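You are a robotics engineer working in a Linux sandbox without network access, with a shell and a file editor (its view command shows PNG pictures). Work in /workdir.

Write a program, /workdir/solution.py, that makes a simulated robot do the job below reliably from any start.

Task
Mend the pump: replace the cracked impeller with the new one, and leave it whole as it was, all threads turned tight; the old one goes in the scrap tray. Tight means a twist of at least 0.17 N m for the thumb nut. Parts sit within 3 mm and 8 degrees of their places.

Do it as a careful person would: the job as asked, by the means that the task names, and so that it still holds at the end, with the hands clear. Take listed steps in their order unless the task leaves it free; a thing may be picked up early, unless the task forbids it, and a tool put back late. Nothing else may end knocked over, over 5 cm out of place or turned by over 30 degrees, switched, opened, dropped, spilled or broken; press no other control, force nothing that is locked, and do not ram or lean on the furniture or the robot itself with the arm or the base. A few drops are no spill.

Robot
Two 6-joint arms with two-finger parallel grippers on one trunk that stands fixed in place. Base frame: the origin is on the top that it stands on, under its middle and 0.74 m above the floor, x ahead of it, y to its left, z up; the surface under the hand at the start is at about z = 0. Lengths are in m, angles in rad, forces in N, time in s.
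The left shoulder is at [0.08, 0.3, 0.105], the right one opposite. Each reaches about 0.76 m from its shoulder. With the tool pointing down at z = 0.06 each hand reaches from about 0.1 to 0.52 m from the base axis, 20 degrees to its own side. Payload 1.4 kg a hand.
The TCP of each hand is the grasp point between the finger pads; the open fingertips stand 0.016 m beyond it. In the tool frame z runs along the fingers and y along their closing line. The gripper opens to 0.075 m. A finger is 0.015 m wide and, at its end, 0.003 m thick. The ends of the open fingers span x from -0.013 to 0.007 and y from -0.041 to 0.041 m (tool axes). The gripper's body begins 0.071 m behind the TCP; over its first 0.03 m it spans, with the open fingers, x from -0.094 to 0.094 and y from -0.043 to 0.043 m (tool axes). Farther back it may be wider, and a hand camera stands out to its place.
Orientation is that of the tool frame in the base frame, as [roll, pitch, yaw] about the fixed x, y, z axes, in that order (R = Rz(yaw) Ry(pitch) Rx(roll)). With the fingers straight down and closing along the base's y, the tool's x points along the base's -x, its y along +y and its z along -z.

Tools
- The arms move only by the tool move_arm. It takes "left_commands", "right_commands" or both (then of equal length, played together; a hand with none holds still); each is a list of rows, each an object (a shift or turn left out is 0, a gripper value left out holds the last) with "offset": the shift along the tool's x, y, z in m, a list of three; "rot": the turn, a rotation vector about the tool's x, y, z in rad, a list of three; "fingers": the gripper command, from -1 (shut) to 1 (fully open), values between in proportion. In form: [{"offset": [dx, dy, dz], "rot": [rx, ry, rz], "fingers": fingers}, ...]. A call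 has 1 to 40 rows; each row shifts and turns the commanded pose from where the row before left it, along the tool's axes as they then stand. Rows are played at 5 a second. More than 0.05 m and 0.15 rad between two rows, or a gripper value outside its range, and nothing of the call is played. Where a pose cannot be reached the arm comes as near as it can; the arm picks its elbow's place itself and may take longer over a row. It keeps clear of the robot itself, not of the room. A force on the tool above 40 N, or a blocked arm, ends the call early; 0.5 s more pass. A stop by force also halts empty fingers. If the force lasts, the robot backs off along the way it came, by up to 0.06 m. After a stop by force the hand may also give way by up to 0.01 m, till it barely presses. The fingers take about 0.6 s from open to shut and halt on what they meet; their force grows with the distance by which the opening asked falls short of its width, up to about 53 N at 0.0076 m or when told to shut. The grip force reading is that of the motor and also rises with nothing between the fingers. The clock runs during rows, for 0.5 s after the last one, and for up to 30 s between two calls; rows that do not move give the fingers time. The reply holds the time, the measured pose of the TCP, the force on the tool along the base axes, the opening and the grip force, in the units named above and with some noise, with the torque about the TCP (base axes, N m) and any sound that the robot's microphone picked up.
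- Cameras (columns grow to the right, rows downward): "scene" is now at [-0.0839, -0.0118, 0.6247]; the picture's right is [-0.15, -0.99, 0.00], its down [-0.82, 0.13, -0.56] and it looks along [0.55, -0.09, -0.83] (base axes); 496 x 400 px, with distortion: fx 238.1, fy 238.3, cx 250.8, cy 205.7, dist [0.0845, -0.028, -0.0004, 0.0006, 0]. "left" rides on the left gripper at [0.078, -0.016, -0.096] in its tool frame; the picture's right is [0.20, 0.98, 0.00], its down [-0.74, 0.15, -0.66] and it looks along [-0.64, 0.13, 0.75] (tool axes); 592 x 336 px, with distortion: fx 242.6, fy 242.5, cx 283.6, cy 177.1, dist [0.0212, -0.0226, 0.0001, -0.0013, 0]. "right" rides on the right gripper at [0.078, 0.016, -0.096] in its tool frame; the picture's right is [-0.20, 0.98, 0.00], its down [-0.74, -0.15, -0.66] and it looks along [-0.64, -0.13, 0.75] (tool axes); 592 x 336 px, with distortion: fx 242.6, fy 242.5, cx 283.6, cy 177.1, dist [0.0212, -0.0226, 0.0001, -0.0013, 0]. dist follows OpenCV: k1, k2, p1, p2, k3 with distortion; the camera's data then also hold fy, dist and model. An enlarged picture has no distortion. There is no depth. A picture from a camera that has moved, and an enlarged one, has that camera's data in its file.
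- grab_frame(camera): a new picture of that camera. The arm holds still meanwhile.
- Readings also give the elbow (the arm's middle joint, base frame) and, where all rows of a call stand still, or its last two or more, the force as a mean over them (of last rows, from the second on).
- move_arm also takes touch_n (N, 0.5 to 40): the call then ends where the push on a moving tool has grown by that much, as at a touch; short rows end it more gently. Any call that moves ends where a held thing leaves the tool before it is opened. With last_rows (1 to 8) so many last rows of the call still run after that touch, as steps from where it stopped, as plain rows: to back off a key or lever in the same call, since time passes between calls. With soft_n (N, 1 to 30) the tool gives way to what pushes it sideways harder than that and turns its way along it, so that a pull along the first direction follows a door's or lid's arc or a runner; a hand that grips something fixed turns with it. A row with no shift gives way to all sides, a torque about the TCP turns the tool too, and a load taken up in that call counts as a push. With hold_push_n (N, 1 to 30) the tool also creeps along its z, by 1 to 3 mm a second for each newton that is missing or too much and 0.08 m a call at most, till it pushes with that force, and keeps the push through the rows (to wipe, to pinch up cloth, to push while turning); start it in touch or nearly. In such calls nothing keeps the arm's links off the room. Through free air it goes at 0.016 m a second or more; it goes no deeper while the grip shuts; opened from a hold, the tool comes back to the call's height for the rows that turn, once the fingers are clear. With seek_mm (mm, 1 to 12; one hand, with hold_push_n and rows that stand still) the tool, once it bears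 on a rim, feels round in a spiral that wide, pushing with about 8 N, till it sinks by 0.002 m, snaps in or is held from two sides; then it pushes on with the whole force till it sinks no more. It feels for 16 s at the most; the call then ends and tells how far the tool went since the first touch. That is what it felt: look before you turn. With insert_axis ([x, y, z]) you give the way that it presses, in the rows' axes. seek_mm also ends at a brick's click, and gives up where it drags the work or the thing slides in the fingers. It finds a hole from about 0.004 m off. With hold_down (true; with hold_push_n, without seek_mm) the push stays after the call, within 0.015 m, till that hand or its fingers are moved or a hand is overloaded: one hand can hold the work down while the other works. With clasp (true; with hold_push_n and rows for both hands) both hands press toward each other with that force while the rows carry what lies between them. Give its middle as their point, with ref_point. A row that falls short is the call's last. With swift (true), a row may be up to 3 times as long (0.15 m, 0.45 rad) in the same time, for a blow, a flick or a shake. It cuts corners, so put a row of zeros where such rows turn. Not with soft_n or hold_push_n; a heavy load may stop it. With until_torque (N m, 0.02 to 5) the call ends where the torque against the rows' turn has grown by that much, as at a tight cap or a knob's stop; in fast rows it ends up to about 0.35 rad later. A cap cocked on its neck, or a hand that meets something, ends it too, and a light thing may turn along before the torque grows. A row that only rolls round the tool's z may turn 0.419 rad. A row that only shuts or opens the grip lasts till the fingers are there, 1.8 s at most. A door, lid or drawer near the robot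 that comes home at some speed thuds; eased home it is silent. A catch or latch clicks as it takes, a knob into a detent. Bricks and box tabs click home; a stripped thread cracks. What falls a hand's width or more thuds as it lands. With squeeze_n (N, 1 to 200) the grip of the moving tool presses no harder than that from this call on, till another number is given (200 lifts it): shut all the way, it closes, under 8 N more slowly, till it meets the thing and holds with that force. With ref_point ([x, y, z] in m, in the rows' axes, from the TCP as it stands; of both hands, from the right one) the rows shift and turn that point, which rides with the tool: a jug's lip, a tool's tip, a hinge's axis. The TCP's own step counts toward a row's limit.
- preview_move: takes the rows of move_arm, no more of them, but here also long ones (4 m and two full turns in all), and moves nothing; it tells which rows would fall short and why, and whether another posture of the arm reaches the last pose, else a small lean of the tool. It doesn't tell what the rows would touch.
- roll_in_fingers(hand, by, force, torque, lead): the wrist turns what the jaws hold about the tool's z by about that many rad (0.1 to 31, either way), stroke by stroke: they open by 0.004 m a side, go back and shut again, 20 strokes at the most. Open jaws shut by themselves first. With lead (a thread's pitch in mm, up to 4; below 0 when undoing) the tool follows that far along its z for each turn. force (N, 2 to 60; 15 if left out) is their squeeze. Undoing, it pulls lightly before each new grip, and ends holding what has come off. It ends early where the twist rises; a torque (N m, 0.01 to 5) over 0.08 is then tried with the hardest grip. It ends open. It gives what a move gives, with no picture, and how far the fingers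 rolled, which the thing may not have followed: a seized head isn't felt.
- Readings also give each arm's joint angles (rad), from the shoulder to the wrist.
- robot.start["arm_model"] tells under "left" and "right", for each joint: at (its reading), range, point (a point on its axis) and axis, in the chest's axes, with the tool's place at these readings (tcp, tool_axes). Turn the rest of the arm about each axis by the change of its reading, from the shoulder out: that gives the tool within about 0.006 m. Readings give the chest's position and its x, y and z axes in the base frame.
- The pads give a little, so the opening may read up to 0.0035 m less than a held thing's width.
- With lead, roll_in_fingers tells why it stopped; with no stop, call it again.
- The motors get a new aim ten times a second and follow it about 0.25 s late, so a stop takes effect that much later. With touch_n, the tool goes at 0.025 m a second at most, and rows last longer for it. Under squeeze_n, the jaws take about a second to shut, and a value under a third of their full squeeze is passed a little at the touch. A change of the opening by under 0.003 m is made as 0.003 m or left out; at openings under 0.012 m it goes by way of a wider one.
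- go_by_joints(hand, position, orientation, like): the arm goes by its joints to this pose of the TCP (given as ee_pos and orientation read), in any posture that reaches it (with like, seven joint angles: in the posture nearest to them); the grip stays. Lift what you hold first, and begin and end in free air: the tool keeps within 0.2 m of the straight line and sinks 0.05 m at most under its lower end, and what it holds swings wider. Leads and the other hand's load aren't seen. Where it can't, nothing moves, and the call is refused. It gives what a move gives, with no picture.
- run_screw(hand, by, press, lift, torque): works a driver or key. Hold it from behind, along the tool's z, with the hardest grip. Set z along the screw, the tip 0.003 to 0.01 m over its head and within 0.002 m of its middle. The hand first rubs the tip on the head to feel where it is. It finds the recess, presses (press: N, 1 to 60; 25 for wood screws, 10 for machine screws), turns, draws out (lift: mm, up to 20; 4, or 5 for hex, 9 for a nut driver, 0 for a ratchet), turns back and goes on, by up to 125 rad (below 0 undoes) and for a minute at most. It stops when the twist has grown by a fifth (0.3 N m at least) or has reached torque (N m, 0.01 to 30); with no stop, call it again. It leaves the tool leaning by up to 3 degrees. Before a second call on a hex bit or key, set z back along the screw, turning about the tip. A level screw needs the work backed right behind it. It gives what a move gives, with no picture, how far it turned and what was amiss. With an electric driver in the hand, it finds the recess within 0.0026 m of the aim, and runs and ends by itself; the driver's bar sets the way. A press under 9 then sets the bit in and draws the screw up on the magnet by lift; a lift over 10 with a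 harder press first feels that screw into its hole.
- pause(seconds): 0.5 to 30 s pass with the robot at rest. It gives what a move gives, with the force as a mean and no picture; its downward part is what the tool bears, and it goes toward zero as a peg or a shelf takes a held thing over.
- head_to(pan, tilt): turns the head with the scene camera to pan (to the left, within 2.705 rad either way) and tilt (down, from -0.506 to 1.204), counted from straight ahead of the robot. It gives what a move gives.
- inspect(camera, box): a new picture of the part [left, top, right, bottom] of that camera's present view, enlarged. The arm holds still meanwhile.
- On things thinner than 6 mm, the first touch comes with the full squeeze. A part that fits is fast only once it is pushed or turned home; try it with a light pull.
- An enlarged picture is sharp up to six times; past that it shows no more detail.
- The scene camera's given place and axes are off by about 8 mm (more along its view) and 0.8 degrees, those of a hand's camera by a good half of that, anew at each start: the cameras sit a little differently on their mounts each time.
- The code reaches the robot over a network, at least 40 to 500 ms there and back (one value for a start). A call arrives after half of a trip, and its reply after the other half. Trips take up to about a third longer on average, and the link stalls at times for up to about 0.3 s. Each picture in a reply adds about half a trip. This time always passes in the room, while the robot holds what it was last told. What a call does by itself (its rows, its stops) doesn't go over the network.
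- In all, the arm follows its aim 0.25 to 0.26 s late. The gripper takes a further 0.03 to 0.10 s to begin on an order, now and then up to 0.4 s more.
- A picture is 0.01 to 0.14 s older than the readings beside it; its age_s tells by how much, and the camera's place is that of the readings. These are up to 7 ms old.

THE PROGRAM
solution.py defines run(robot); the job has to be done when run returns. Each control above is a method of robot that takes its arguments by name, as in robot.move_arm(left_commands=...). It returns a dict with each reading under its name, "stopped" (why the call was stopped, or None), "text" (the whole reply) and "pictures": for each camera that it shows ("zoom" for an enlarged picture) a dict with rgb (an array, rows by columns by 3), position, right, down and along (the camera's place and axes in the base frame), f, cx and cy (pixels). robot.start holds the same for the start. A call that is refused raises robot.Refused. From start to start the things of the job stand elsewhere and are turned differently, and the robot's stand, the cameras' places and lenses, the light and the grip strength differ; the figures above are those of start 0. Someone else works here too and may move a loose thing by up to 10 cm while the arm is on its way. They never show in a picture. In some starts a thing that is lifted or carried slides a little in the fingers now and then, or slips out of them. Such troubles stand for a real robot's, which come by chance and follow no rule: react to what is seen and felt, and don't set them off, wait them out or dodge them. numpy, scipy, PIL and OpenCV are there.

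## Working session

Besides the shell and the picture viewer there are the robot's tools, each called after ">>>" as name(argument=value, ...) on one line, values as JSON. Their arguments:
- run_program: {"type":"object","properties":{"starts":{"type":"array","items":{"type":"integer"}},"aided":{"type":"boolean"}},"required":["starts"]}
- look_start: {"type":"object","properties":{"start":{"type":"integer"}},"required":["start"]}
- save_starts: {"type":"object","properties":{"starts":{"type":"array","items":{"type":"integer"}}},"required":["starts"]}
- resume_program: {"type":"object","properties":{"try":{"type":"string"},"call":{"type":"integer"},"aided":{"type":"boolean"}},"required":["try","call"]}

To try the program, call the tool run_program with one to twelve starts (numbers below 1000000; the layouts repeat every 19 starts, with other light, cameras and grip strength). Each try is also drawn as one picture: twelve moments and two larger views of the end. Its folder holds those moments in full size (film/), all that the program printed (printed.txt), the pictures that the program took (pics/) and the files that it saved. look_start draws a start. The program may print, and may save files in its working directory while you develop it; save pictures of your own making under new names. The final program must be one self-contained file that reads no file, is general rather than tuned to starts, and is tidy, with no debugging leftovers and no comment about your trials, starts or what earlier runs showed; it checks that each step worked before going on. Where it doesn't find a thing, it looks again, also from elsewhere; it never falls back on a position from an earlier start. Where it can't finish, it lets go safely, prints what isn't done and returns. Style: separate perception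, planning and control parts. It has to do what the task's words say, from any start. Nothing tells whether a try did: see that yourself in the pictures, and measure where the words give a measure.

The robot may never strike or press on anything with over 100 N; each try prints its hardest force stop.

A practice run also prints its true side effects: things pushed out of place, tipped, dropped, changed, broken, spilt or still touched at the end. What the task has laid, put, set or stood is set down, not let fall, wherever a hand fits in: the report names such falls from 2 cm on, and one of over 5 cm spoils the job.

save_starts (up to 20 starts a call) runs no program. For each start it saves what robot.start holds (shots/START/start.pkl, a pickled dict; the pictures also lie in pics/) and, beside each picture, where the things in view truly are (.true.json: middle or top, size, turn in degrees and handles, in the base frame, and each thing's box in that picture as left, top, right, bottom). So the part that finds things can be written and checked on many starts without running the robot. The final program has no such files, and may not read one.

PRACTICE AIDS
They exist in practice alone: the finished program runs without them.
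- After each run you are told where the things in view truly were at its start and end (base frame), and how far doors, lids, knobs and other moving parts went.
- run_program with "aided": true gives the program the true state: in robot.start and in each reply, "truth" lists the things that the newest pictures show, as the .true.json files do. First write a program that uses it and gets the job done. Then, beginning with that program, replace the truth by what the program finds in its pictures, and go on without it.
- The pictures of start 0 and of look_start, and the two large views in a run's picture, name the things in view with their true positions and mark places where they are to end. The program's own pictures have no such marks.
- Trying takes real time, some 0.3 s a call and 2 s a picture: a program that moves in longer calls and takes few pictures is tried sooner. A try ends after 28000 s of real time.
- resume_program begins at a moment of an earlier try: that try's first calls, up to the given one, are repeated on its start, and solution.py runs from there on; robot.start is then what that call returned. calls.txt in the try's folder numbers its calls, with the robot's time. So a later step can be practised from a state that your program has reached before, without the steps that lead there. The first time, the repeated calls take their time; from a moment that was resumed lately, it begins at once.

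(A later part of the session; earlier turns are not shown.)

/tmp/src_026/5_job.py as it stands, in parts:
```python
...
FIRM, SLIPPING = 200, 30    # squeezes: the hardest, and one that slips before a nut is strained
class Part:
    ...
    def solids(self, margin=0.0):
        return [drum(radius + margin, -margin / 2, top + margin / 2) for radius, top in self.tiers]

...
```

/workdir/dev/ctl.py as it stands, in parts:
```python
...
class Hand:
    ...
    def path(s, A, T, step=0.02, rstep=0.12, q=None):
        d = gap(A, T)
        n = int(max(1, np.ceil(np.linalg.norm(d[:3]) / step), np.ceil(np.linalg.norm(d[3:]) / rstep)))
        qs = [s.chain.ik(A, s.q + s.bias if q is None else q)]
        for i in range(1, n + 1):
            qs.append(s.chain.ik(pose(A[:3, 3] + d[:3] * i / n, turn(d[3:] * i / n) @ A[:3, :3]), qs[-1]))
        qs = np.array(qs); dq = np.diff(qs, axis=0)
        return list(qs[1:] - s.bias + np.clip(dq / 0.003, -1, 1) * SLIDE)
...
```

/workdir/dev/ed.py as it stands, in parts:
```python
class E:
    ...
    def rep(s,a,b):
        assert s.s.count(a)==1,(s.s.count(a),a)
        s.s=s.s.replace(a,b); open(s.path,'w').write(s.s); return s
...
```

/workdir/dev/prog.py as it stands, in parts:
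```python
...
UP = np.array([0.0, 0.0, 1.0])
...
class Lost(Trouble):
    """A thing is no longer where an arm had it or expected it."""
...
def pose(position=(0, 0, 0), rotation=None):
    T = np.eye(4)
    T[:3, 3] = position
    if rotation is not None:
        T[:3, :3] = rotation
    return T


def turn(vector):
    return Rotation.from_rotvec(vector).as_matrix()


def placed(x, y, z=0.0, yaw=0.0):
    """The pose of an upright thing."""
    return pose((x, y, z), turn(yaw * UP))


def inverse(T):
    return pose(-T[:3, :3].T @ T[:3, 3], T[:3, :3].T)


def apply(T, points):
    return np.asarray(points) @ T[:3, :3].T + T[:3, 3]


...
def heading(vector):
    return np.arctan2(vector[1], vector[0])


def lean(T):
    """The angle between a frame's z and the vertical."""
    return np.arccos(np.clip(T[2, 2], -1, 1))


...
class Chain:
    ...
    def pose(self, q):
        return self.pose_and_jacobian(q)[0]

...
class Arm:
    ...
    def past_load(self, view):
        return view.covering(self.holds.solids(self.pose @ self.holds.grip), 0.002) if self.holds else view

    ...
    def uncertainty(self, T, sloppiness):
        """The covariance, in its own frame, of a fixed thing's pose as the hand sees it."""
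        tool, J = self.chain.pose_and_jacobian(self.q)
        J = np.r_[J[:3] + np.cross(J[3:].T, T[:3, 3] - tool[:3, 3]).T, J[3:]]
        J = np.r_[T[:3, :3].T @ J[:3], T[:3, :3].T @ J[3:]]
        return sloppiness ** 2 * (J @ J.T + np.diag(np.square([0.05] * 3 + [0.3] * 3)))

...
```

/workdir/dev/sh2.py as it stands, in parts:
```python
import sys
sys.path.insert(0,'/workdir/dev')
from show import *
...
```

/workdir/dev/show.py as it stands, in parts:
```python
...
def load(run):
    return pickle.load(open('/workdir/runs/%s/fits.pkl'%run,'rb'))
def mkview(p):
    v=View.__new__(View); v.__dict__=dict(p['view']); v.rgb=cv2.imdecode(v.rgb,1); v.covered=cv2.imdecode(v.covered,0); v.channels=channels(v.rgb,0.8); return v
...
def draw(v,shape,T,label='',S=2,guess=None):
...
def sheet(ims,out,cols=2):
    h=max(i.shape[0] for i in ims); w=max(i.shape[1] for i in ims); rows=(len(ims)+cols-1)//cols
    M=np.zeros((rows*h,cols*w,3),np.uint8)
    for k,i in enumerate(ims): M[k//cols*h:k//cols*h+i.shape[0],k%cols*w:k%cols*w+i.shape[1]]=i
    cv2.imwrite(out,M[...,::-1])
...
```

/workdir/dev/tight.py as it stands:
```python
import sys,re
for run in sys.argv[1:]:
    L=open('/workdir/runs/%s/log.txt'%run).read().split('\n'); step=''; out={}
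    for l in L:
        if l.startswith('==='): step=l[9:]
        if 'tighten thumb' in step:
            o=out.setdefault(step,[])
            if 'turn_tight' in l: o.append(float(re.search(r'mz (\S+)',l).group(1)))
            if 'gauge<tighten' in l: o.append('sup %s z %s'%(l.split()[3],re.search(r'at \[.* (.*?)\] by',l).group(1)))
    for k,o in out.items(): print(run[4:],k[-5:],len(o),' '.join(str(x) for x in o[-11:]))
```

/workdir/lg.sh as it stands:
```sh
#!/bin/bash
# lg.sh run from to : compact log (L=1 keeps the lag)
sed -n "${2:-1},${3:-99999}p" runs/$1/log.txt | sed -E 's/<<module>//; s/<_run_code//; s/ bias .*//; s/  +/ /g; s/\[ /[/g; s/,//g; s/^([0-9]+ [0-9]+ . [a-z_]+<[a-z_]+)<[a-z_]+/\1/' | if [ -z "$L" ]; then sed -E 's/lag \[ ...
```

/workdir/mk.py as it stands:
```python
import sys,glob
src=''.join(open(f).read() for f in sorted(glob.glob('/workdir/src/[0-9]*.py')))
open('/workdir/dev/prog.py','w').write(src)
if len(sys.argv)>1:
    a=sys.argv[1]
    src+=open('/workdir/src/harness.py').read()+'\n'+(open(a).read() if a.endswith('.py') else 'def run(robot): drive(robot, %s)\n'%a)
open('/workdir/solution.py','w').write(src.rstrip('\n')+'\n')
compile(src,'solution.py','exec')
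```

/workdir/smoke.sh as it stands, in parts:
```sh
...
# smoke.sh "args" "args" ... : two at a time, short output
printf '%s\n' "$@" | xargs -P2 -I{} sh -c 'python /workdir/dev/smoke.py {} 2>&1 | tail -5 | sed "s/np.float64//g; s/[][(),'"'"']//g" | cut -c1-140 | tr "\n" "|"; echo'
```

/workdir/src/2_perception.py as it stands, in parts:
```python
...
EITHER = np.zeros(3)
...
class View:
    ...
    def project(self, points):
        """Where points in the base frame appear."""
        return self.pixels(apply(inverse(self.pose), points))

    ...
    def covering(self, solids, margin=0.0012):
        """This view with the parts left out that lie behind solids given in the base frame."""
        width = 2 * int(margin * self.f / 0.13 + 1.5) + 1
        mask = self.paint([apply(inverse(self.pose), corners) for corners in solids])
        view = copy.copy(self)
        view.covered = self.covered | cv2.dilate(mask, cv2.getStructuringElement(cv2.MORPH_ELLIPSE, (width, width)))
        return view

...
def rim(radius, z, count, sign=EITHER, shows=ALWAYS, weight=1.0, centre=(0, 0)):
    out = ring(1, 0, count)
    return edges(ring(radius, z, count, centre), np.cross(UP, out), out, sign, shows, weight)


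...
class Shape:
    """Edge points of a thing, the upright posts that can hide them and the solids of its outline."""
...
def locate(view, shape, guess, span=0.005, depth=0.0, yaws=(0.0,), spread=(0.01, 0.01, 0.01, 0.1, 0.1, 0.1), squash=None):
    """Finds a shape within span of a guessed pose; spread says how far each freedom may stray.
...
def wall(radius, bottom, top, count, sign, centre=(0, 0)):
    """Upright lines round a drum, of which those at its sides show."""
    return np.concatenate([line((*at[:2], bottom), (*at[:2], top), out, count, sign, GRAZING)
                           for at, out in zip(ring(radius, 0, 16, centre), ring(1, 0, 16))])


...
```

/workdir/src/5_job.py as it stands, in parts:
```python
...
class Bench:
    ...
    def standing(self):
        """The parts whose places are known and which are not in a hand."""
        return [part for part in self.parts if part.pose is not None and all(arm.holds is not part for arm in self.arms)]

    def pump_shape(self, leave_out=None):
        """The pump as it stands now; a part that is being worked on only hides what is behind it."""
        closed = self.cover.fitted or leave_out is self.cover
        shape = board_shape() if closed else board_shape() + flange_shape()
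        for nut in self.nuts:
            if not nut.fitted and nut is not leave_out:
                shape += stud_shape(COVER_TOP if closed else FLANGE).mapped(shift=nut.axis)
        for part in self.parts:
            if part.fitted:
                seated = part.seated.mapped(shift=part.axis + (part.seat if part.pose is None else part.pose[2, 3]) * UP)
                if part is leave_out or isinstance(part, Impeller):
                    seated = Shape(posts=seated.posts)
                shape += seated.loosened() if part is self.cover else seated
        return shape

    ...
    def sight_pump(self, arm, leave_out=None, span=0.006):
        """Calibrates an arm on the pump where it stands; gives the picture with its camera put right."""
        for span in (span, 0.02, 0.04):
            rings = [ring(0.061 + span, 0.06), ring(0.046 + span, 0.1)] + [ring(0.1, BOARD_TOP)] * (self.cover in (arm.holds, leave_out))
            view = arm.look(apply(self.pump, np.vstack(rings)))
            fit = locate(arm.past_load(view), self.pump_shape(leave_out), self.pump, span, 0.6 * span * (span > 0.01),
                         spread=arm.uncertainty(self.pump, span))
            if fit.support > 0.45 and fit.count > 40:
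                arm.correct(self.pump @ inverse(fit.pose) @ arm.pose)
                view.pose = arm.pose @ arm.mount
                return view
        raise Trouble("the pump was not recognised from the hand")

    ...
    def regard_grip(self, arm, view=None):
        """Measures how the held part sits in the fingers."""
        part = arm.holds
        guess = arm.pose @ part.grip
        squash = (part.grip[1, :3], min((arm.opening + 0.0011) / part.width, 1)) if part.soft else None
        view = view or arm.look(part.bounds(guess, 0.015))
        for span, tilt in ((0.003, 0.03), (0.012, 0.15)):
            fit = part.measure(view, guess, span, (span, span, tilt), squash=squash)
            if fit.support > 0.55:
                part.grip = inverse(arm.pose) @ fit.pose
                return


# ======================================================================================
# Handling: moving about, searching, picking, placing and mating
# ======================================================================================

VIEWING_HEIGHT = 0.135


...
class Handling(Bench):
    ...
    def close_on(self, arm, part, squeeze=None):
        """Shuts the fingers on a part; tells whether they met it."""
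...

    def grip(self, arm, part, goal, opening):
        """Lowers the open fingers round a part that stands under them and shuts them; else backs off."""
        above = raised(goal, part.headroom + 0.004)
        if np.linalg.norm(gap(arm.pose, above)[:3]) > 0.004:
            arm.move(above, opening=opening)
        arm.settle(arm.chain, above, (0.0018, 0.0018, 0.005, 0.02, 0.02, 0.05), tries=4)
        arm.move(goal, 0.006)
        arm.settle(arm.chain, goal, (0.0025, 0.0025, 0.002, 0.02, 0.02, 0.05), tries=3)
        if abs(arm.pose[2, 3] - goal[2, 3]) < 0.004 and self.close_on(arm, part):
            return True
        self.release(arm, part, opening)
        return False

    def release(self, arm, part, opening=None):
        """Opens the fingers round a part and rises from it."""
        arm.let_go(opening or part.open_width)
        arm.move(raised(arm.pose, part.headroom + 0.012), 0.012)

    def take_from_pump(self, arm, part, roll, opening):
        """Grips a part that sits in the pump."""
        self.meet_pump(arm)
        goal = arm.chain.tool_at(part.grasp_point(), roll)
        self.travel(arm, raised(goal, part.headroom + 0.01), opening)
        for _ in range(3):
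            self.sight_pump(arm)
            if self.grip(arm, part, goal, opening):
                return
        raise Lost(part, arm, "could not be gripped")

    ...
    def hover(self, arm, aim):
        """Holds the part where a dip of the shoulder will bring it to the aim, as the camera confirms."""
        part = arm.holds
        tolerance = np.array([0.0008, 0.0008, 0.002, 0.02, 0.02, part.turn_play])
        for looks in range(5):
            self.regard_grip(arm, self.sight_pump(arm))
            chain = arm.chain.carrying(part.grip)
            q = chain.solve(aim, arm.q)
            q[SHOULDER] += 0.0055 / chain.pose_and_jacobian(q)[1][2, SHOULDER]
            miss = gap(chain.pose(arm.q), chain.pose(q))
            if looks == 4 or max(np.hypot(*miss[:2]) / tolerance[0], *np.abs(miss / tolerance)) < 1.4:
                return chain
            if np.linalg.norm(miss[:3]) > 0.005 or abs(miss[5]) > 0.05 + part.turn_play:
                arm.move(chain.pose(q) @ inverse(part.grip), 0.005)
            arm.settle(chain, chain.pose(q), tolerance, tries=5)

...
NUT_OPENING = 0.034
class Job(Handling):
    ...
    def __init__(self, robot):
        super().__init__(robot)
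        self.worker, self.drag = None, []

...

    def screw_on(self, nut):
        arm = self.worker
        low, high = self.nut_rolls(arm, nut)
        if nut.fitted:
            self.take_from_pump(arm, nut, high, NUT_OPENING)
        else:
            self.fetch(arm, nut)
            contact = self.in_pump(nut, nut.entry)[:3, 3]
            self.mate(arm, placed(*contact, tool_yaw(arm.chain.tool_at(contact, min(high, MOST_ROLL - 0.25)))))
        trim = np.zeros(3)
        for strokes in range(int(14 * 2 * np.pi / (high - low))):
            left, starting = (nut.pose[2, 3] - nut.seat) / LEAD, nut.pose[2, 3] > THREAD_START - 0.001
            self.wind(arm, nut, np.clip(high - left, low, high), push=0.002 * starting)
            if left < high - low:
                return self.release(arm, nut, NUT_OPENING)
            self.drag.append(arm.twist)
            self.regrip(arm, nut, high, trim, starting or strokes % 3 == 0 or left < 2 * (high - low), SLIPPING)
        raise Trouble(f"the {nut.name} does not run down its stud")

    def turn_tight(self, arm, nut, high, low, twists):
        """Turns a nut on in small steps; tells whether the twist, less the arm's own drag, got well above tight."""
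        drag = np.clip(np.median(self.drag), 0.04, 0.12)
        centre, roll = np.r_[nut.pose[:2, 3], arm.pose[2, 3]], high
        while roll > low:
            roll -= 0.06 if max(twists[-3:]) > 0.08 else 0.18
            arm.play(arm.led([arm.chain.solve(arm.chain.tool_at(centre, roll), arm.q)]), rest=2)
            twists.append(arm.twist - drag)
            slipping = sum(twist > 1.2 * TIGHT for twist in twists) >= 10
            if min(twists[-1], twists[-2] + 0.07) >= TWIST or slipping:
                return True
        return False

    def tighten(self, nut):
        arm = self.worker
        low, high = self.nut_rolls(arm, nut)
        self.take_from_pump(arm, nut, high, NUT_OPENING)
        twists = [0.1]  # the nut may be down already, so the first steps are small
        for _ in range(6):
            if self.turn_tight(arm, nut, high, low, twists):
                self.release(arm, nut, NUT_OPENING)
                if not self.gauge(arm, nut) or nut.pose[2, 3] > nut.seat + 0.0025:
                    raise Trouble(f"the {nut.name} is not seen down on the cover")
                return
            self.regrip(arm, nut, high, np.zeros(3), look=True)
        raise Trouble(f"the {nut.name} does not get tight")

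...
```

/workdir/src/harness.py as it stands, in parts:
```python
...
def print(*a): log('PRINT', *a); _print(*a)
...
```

View /tmp/a.png

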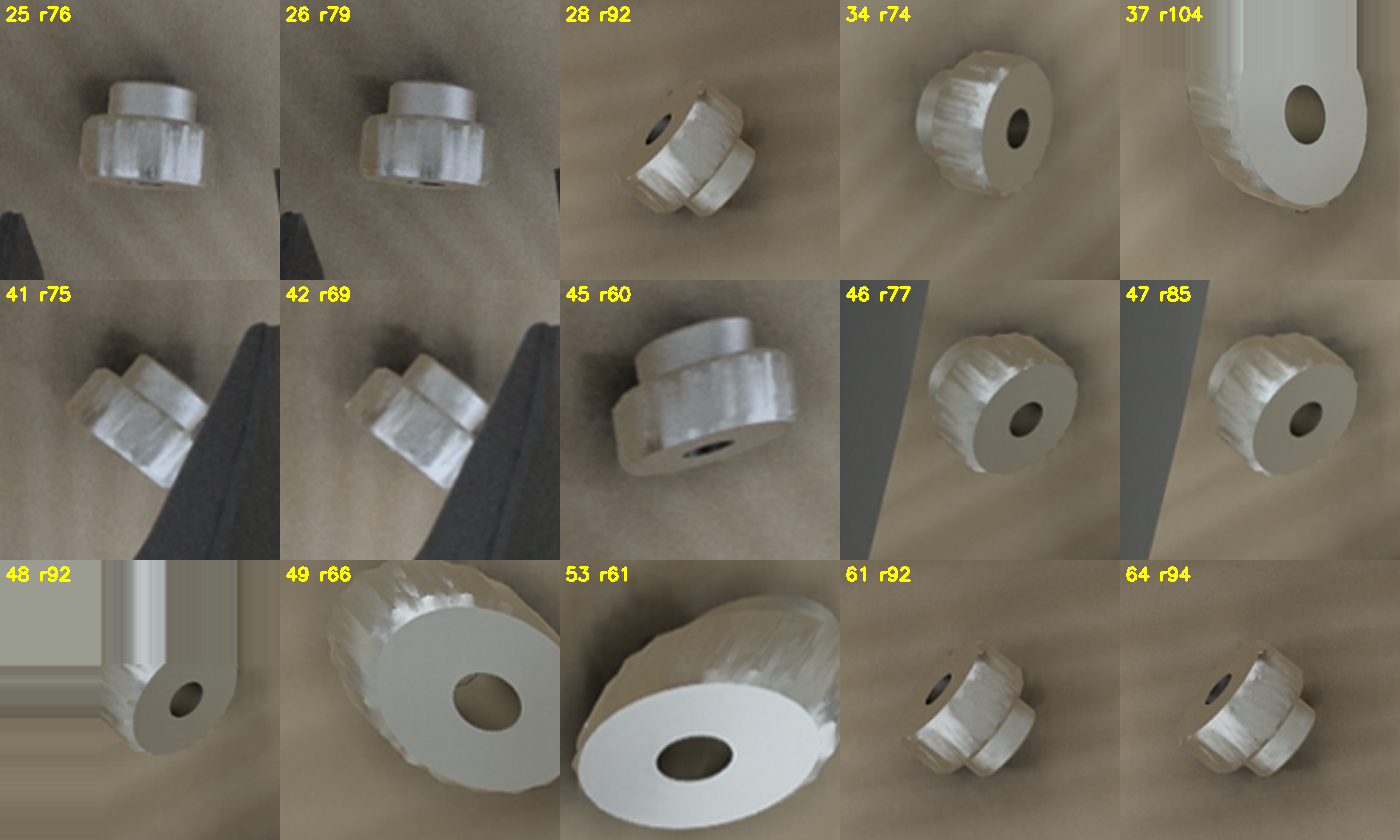

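```bash
cd /workdir && cp -r src src_029 && cat dev/ed.py && cat > /tmp/e1.py <<'E'
import sys; sys.path.insert(0,'/workdir/dev')
from ed import E
j=E('src/5_job.py')
# 1: sighting with little of the pump in view
j.rep('''        closed = self.cover.fitted or leave_out is self.cover
''','''        closed = self.cover.fitted or self.cover.pose is None or leave_out is self.cover
''')
j.rep('''        for span in (span, 0.02, 0.04):
            rings =''','''        strays = [solid for part in self.standing() if not part.fitted and part is not leave_out for solid in part.solids(part.pose)]
        for span in (span, 0.02, 0.04):
            rings =''')
j.rep('''            fit = locate(arm.past_load(view), self.pump_shape(leave_out), self.pump, span, 0.6 * span * (span > 0.01),
                         spread=arm.uncertainty(self.pump, span))
            if fit.support > 0.45 and fit.count > 40:''','''            fit = locate(arm.past_load(view).covering(strays), self.pump_shape(leave_out), self.pump, span,
                         0.6 * span * (span > 0.01), spread=arm.uncertainty(self.pump, span))
            if fit.support > 0.45 and fit.count > (40 if span > 0.01 else 15):''')
j.rep('''                part.grip = inverse(arm.pose) @ fit.pose
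                return
''','''                part.grip = inverse(arm.pose) @ fit.pose
                return

    def sight_load(self, arm):
        """Measures the held part against the pump; where it hides the pump, the last calibration stands."""
        view = None
        with contextlib.suppress(Trouble):
            view = self.sight_pump(arm)
        self.regard_grip(arm, view)
''')
j.rep('''            self.regard_grip(arm, self.sight_pump(arm))
            chain =''','''            self.sight_load(arm)
            chain =''')
j.rep('''                self.regard_grip(arm, self.sight_pump(arm))
            now =''','''                self.sight_load(arm)
            now =''')
# 4: a nut that is down is felt as well as reckoned
j.rep('''    def grip(self, arm, part, goal, opening):''','''    def grip(self, arm, part, goal, opening, squeeze=None):''')
j.rep('''< 0.004 and self.close_on(arm, part):''','''< 0.004 and self.close_on(arm, part, squeeze):''')
j.rep('''    def take_from_pump(self, arm, part, roll, opening):''','''    def take_from_pump(self, arm, part, roll, opening, squeeze=None):''')
j.rep('''            if self.grip(arm, part, goal, opening):
                return
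        raise Lost(part, arm, "could not be gripped")''','''            if self.grip(arm, part, goal, opening, squeeze):
                return
        raise Lost(part, arm, "could not be gripped")''')
E
python /tmp/e1.py; python dev/tight.py 029_start8 029_start2 2>&1 | head -20; n=$(grep -n "=== STEP 10" runs/029_start8/log.txt | cut -d: -f1); W=140 ./lg.sh 029_start8 $n $((n+260)) | grep -E "wind<|fit .*gauge<regrip|T thumb" | grep -v sight_pump | cut -c1-130 | awk 'NR>8' | head -60
```

```text
class E:
    def __init__(s,path): s.path='/workdir/'+path; s.s=open(s.path).read()
    def rep(s,a,b):
        assert s.s.count(a)==1,(s.s.count(a),a)
        s.s=s.s.replace(a,b); open(s.path,'w').write(s.s); return s
    def between(s,a,b,new):
        i=s.s.index(a); j=s.s.index(b,i) if b else len(s.s)
        s.s=s.s[:i]+new+s.s[j:]; open(s.path,'w').write(s.s); return s
start8 nut 3 9 0.32 0.25 0.21 0.23 0.39 0.39 0.47 sup 0.77 z -0.5 sup 0.64 z 75.6
start8 nut 2 23 0.11 0.18 0.23 0.23 0.25 0.35 0.37 0.4 0.46 sup 0.78 z 1.5 sup 0.57 z 75.8
start8 nut 1 25 0.1 0.05 0.1 0.21 0.2 0.29 0.37 0.37 0.42 sup 0.67 z 0.3 sup 0.55 z 75.7
start2 nut 3 4 0.32 0.42 sup 0.82 z -0.3 sup 0.71 z 76.1
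start2 nut 2 12 0.02 0.02 0.14 0.09 0.25 0.25 0.3 0.32 0.42 sup 0.78 z 0.3 sup 0.75 z 75.8
start2 nut 1 22 0.08 -0.01 0.05 0.16 0.23 0.24 0.31 0.32 0.37 sup 0.74 z 0.7 sup 0.61 z 76.2
 T thumb nut (0.309 0.017 0.102) 11.0 0
 T thumb nut (0.308 0.016 0.102) 4.0 1
 T thumb nut (0.31 0.017 0.102) 5.0 1
 T thumb nut (0.309 0.016 0.102) 5.0 1
 T thumb nut (0.31 0.016 0.09) 5.0 0
 T thumb nut (0.309 0.017 0.09) 5.0 0
 T thumb nut (0.309 0.016 0.089) 165.0 0
485 842 l wind<screw_on [306.8 14.5 107.2] [0.4 -0.1] roll -2.00 f [2.9 -4.0 2.8] mz 0.07 w 0.0218 part [305.5 13.2 81.2]
 T thumb nut (0.309 0.016 0.089) 164.0 0
 fit 127 gauge<regrip<screw_on 0.55 64 at [305.5 15.1 80.5] by [0.4 -0.1 1.2] [-0.0 0.1 -0.0] 0.0s
 T thumb nut (0.31 0.016 0.089) -63.0 0
489 851 l wind<screw_on [307.2 16.2 102.6] [0.3 0.4] roll -1.99 f [1.8 -1.5 1.6] mz 0.07 w 0.0216 part [308.3 16.7 81.2]
 T thumb nut (0.309 0.016 0.089) -63.0 0
492 859 l wind<screw_on [307.3 15.6 104.1] [0.5 0.3] roll -2.00 f [1.1 -1.3 1.0] mz 0.05 w 0.0217 part [307.5 15.7 80.7]
 T thumb nut (0.309 0.017 0.088) -160.0 0
495 867 l wind<screw_on [308.1 16.4 103.8] [0.5 0.3] roll -2.00 f [3.5 -3.8 2.0] mz 0.07 w 0.0218 part [308.8 16.7 79.9]
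 T thumb nut (0.309 0.016 0.088) -160.0 0
 fit 129 gauge<regrip<screw_on 0.67 64 at [304.7 15.2 80.8] by [-0.4 0.1 2.2] [-0.0 -0.1 -0.0] 0.0s
 T thumb nut (0.309 0.016 0.087) -28.0 0
499 876 l wind<screw_on [306.2 16.7 102.6] [0.3 0.4] roll -2.00 f [2.5 -4.4 2.1] mz 0.04 w 0.0217 part [306.2 16.8 81.8]
 T thumb nut (0.309 0.016 0.086) 103.0 0
502 884 l wind<screw_on [306.0 16.7 105.3] [0.4 0.4] roll -2.00 f [0.8 -1.2 1.2] mz 0.08 w 0.0218 part [305.8 16.8 80.8]
 T thumb nut (0.309 0.016 0.086) -124.0 0
505 892 l wind<screw_on [306.4 17.4 103.4] [0.3 0.3] roll -2.00 f [1.6 -3.4 3.6] mz 0.07 w 0.0216 part [307.0 17.6 80.6]
 fit 131 gauge<regrip<screw_on 0.69 64 at [304.8 15.2 79.3] by [-0.3 0.1 0.4] [-0.0 -0.1 0.0] 0.0s
 T thumb nut (0.31 0.016 0.086) -124.0 0
 T thumb nut (0.309 0.016 0.085) 7.0 0
509 900 l wind<screw_on [306.8 17.9 104.3] [0.3 0.5] roll -2.00 f [2.4 -3.2 2.7] mz 0.06 w 0.0216 part [307.7 18.3 80.3]
 T thumb nut (0.31 0.016 0.085) 7.0 0
 T thumb nut (0.309 0.016 0.084) 139.0 0
512 908 l wind<screw_on [307.4 18.0 102.6] [0.6 0.5] roll -2.00 f [2.5 -3.0 2.0] mz 0.04 w 0.0218 part [307.1 18.1 79.5]
 T thumb nut (0.31 0.016 0.084) 139.0 0
 T thumb nut (0.309 0.016 0.084) -7.0 0
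515 916 l wind<screw_on [306.8 17.9 101.8] [0.3 0.2] roll -1.98 f [1.6 -2.2 2.2] mz 0.15 w 0.022 part [306.5 17.8 79.2]
 T thumb nut (0.31 0.016 0.084) -7.0 0
 fit 133 gauge<regrip<screw_on 0.58 64 at [304.9 15.2 77.8] by [-0.2 0.0 0.4] [-0.0 -0.1 -0.0] 0.0s
 T thumb nut (0.31 0.016 0.084) -8.0 0
519 925 l wind<screw_on [305.0 16.9 102.2] [0.4 0.2] roll -1.97 f [1.8 -3.0 3.6] mz 0.18 w 0.022 part [306.3 17.4 78.6]
 T thumb nut (0.309 0.016 0.084) -8.0 0
522 933 l wind<screw_on [305.3 17.4 102.2] [0.2 -0.1] roll -1.97 f [2.6 -3.1 1.7] mz 0.22 w 0.022 part [306.4 17.7 77.6]
 fit 135 gauge<regrip<screw_on 0.65 64 at [304.8 15.2 77.3] by [-0.3 0.0 0.7] [-0.0 -0.1 -0.0] 0.0s
 T thumb nut (0.309 0.016 0.084) -9.0 0
526 941 l wind<screw_on [306.2 18.1 100.5] [0.1 0.2] roll -1.97 f [1.7 -2.2 2.4] mz 0.25 w 0.022 part [307.5 18.6 78.2]
 T thumb nut (0.31 0.016 0.084) -9.0 0
 fit 137 gauge<regrip<screw_on 0.66 64 at [305.2 15.1 77.7] by [0.1 -0.0 1.0] [0.0 -0.0 -0.0] 0.0s
530 950 l wind<screw_on [303.5 16.8 99.9] [0.0 -0.2] roll -1.97 f [0.2 -2.2 2.5] mz 0.21 w 0.022 part [303.9 16.9 78.3]
 T thumb nut (0.309 0.016 0.084) -10.0 0
533 958 l wind<screw_on [306.0 17.7 100.2] [0.2 0.1] roll -1.98 f [1.3 -3.3 2.5] mz 0.2 w 0.022 part [306.3 17.8 77.4]
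 fit 139 gauge<regrip<screw_on 0.59 64 at [305.0 15.1 78.0] by [-0.0 -0.0 1.6] [0.0 -0.0 0.0] 0.0s
 T thumb nut (0.31 0.016 0.084) -10.0 0
537 967 l wind<screw_on [305.3 18.0 101.1] [-0.1 0.1] roll -1.97 f [0.9 -2.0 2.6] mz 0.23 w 0.022 part [306.0 18.3 78.6]
 fit 141 gauge<regrip<screw_on 0.66 64 at [305.1 15.1 77.1] by [0.0 -0.0 -0.3] [-0.0 -0.1 -0.0] 0.0s
541 976 l wind<screw_on [305.1 17.5 100.7] [-0.3 -0.2] roll -1.97 f [2.3 -3.4 2.5] mz 0.24 w 0.022 part [305.4 17.6 77.4]
 fit 143 gauge<regrip<screw_on 0.62 64 at [304.9 15.2 77.7] by [-0.2 0.1 1.3] [-0.0 -0.1 -0.0] 0.0s
 T thumb nut (0.31 0.016 0.084) -11.0 0
545 984 l wind<screw_on [304.9 17.5 100.3] [0.1 -0.0] roll -1.97 f [1.9 -2.8 2.8] mz 0.21 w 0.0221 part [306.7 18.1 78.2]
 T thumb nut (0.309 0.016 0.084) -11.0 0
548 992 l wind<screw_on [304.3 17.5 101.1] [-0.3 0.3] roll -1.96 f [1.7 -2.1 3.4] mz 0.27 w 0.022 part [305.2 18.0 77.6]
 fit 145 gauge<regrip<screw_on 0.59 64 at [305.2 15.1 77.3] by [0.2 -0.0 0.9] [-0.0 -0.0 -0.0] 0.0s
 T thumb nut (0.309 0.016 0.084) -12.0 0
```

```bash
cd /workdir && cat > /tmp/e2.py <<'E'
import sys; sys.path.insert(0,'/workdir/dev')
from ed import E
j=E('src/5_job.py')
j.rep('''            self.take_from_pump(arm, nut, high, NUT_OPENING)
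        else:''','''            self.take_from_pump(arm, nut, high, NUT_OPENING, SLIPPING)
        else:''')
j.rep('''            if left < high - low:
                return self.release(arm, nut, NUT_OPENING)
            self.drag.append(arm.twist)
''','''            if left < high - low or self.twist(arm) > 0.08 and nut.pose[2, 3] < nut.seat + 0.0025:
                return self.release(arm, nut, NUT_OPENING)
            self.drags.append(arm.twist)
''')
j.rep('''self.worker, self.drag = None, []''','''self.worker, self.drags = None, [0.07]''')
j.rep('''    def screw_on(self, nut):''','''    def twist(self, arm):
        """The twist on a nut that is being turned on: the reading, less the arm's own drag in free strokes."""
        return arm.twist - np.clip(np.median(self.drags), 0.04, 0.12)

    def screw_on(self, nut):''')
j.rep('''        """Turns a nut on in small steps; tells whether the twist, less the arm's own drag, got well above tight."""
        drag = np.clip(np.median(self.drag), 0.04, 0.12)
''','''        """Turns a nut on in small steps; tells whether the twist got well above tight."""
''')
j.rep('''twists.append(arm.twist - drag)''','''twists.append(self.twist(arm))''')
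j.rep('''        for _ in range(6):
            if self.turn_tight''','''        for _ in range(8):
            if self.turn_tight''')
j.rep('''nut.pose[2, 3] > nut.seat + 0.0025:
                    raise''','''nut.pose[2, 3] > nut.seat + 0.0035:
                    raise''')
E
python /tmp/e2.py; python mk.py; cat > /tmp/t.py <<'E'
import sys
sys.path.insert(0,'/workdir/dev')
from show import *
P=load('029_start14'); ims=[]
def stance(lean,height): return pose(height*UP,turn([0,lean,0]))@pose(-0.008*UP)
def mk(rh=.0113,zl=.0058,rn=.008,zn=.0004):
    lists=[rim(0.01055,0.016,36),rim(0.0032,0.016,14),rim(rh,zl,36),rim(rn,zn,24),rim(0.0032,0,14),wall(rh,.0062,.015,8,EITHER),wall(rn,.0005,.0045,4,EITHER)]
    return Shape(lists,[(0,0,0.006,0.0156,0.0103),(0,0,0.0005,0.006,0.0075)])
sh=mk()
nut=np.array([.218,.0365,0])
for k in (25,28,34,45,46,49,53,41):
    v=mkview(P[k]); best=None
    for az in np.radians(np.arange(0,360,15)):
        g=placed(*nut,az)@stance(np.radians(52),.01)
        f=locate(v,sh,g,0.012,0.004,spread=(.01,.01,.01,.1,.1,.1))
        if best is None or f.support>best.support: best=f
    c=apply(best.pose,.008*UP); print(k,round(best.support,2),best.count,c.round(4),np.degrees([lean(best.pose),heading(best.pose[:3,2])]).round())
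    px=v.project(c); r=int(v.f*0.019/np.linalg.norm(v.pose[:3,3]-c)); S=170/r
    im=draw(v,sh,best.pose,S=S); ims.append(cv2.getRectSubPix(im,(340,340),tuple(map(float,px*S))))
sheet(ims,'/tmp/a.png',4)
E
python /tmp/t.py
```

```text
25 0.73 114 [0.216  0.0353 0.0112] [57. 48.]
28 0.53 111 [ 0.2205  0.0392 -0.0007] [52. 48.]
34 0.62 102 [0.2166 0.0383 0.0076] [52. 49.]
45 0.66 111 [0.216  0.0351 0.0068] [53. 50.]
46 0.66 100 [0.2181 0.0385 0.0052] [51. 48.]
49 0.66 94 [0.2163 0.0409 0.0069] [51. 49.]
53 0.72 98 [0.2126 0.0378 0.0071] [51. 46.]
41 0.74 87 [0.2162 0.0321 0.0139] [53. 49.]
```

View /tmp/a.png

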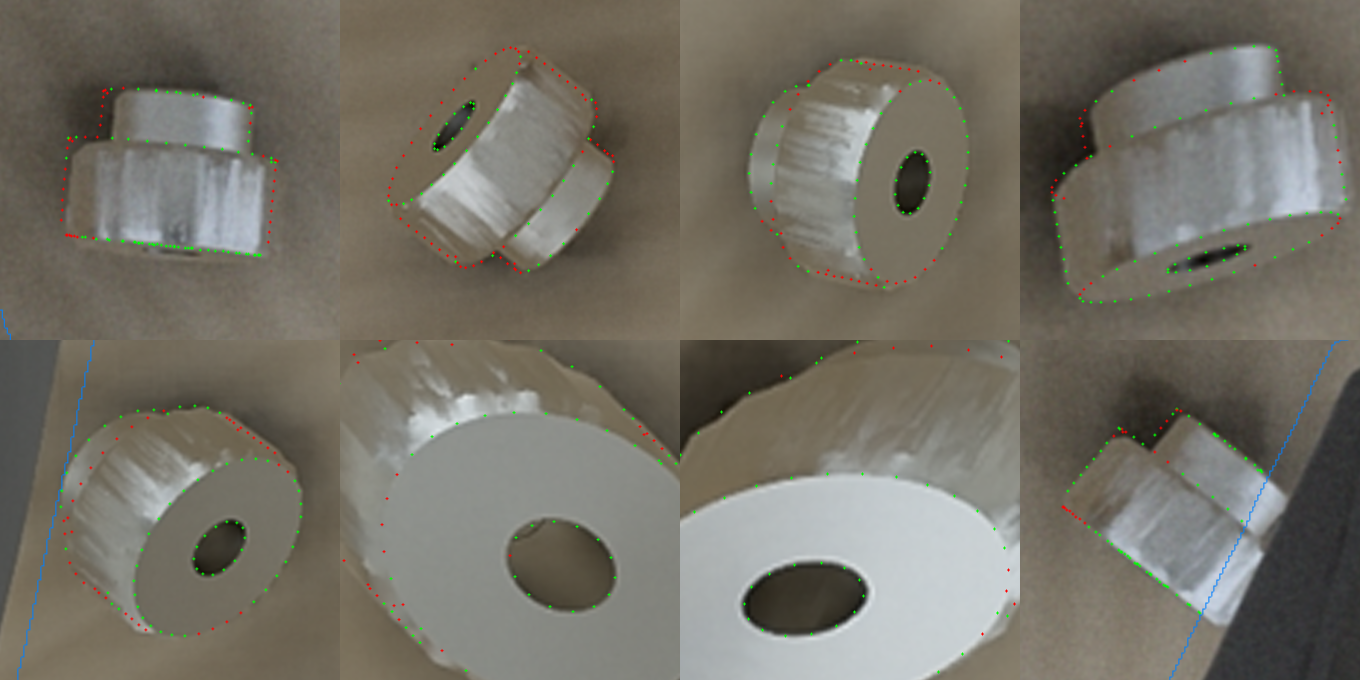

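```bash
cd /workdir && cat > /tmp/t.py <<'E'
import sys
sys.path.insert(0,'/workdir/dev')
from show import *
P=load('029_start14'); ims=[]
def stance(lean,height): return pose(height*UP,turn([0,lean,0]))@pose(-0.008*UP)
def mk(rh=.0113,zl=.0058,rn=.008,zn=.0004,rw=.0113):
    lists=[rim(0.01055,0.016,36),rim(0.0032,0.016,14),rim(rh,zl,36),rim(rn,zn,24),rim(0.0032,0,14),wall(rw,.0068,.0145,8,EITHER),wall(rn,.0005,.0045,4,EITHER)]
    return Shape(lists,[(0,0,0.006,0.0156,0.0103),(0,0,0.0005,0.006,0.007)])
V=[mkview(P[k]) for k in (25,28,34,45,46,41,61,47)]
g=placed(.217,.0365,0,np.radians(48))@stance(np.radians(52),.01)
G=[locate(v,mk(),g,0.012,0.004,spread=(.01,.01,.01,.03,.03,.03)).pose for v in V]
p=dict(rh=.0113,zl=.0058,rn=.0076,zn=.0004,rw=.0115)
def sc(p):
    sh=mk(**p); return np.mean([locate(v,sh,T,0.001,spread=(.01,.01,.01,.03,.03,.03)).support for v,T in zip(V,G)])
for it in range(2):
  for k in p:
    r=[(sc({**p,k:p[k]+d}),p[k]+d) for d in np.arange(-3,4)*.0002]; p[k]=max(r)[1]; print(k,[round(a,3) for a,_ in r],round(p[k],4))
E
python /tmp/t.py | sed 's/np.float64//g' | tail -5
```

```text
rh [(0.752), (0.728), (0.723), (0.723), (0.717), (0.699), (0.672)] 0.0101
zl [(0.689), (0.731), (0.75), (0.752), (0.752), (0.753), (0.752)] 0.0064
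rn [(0.739), (0.71), (0.74), (0.753), (0.729), (0.689), (0.668)] 0.0074
zn [(0.722), (0.738), (0.752), (0.753), (0.757), (0.72), (0.709)] 0.0006
rw [(0.671), (0.7), (0.736), (0.757), (0.738), (0.718), (0.694)] 0.0113
```

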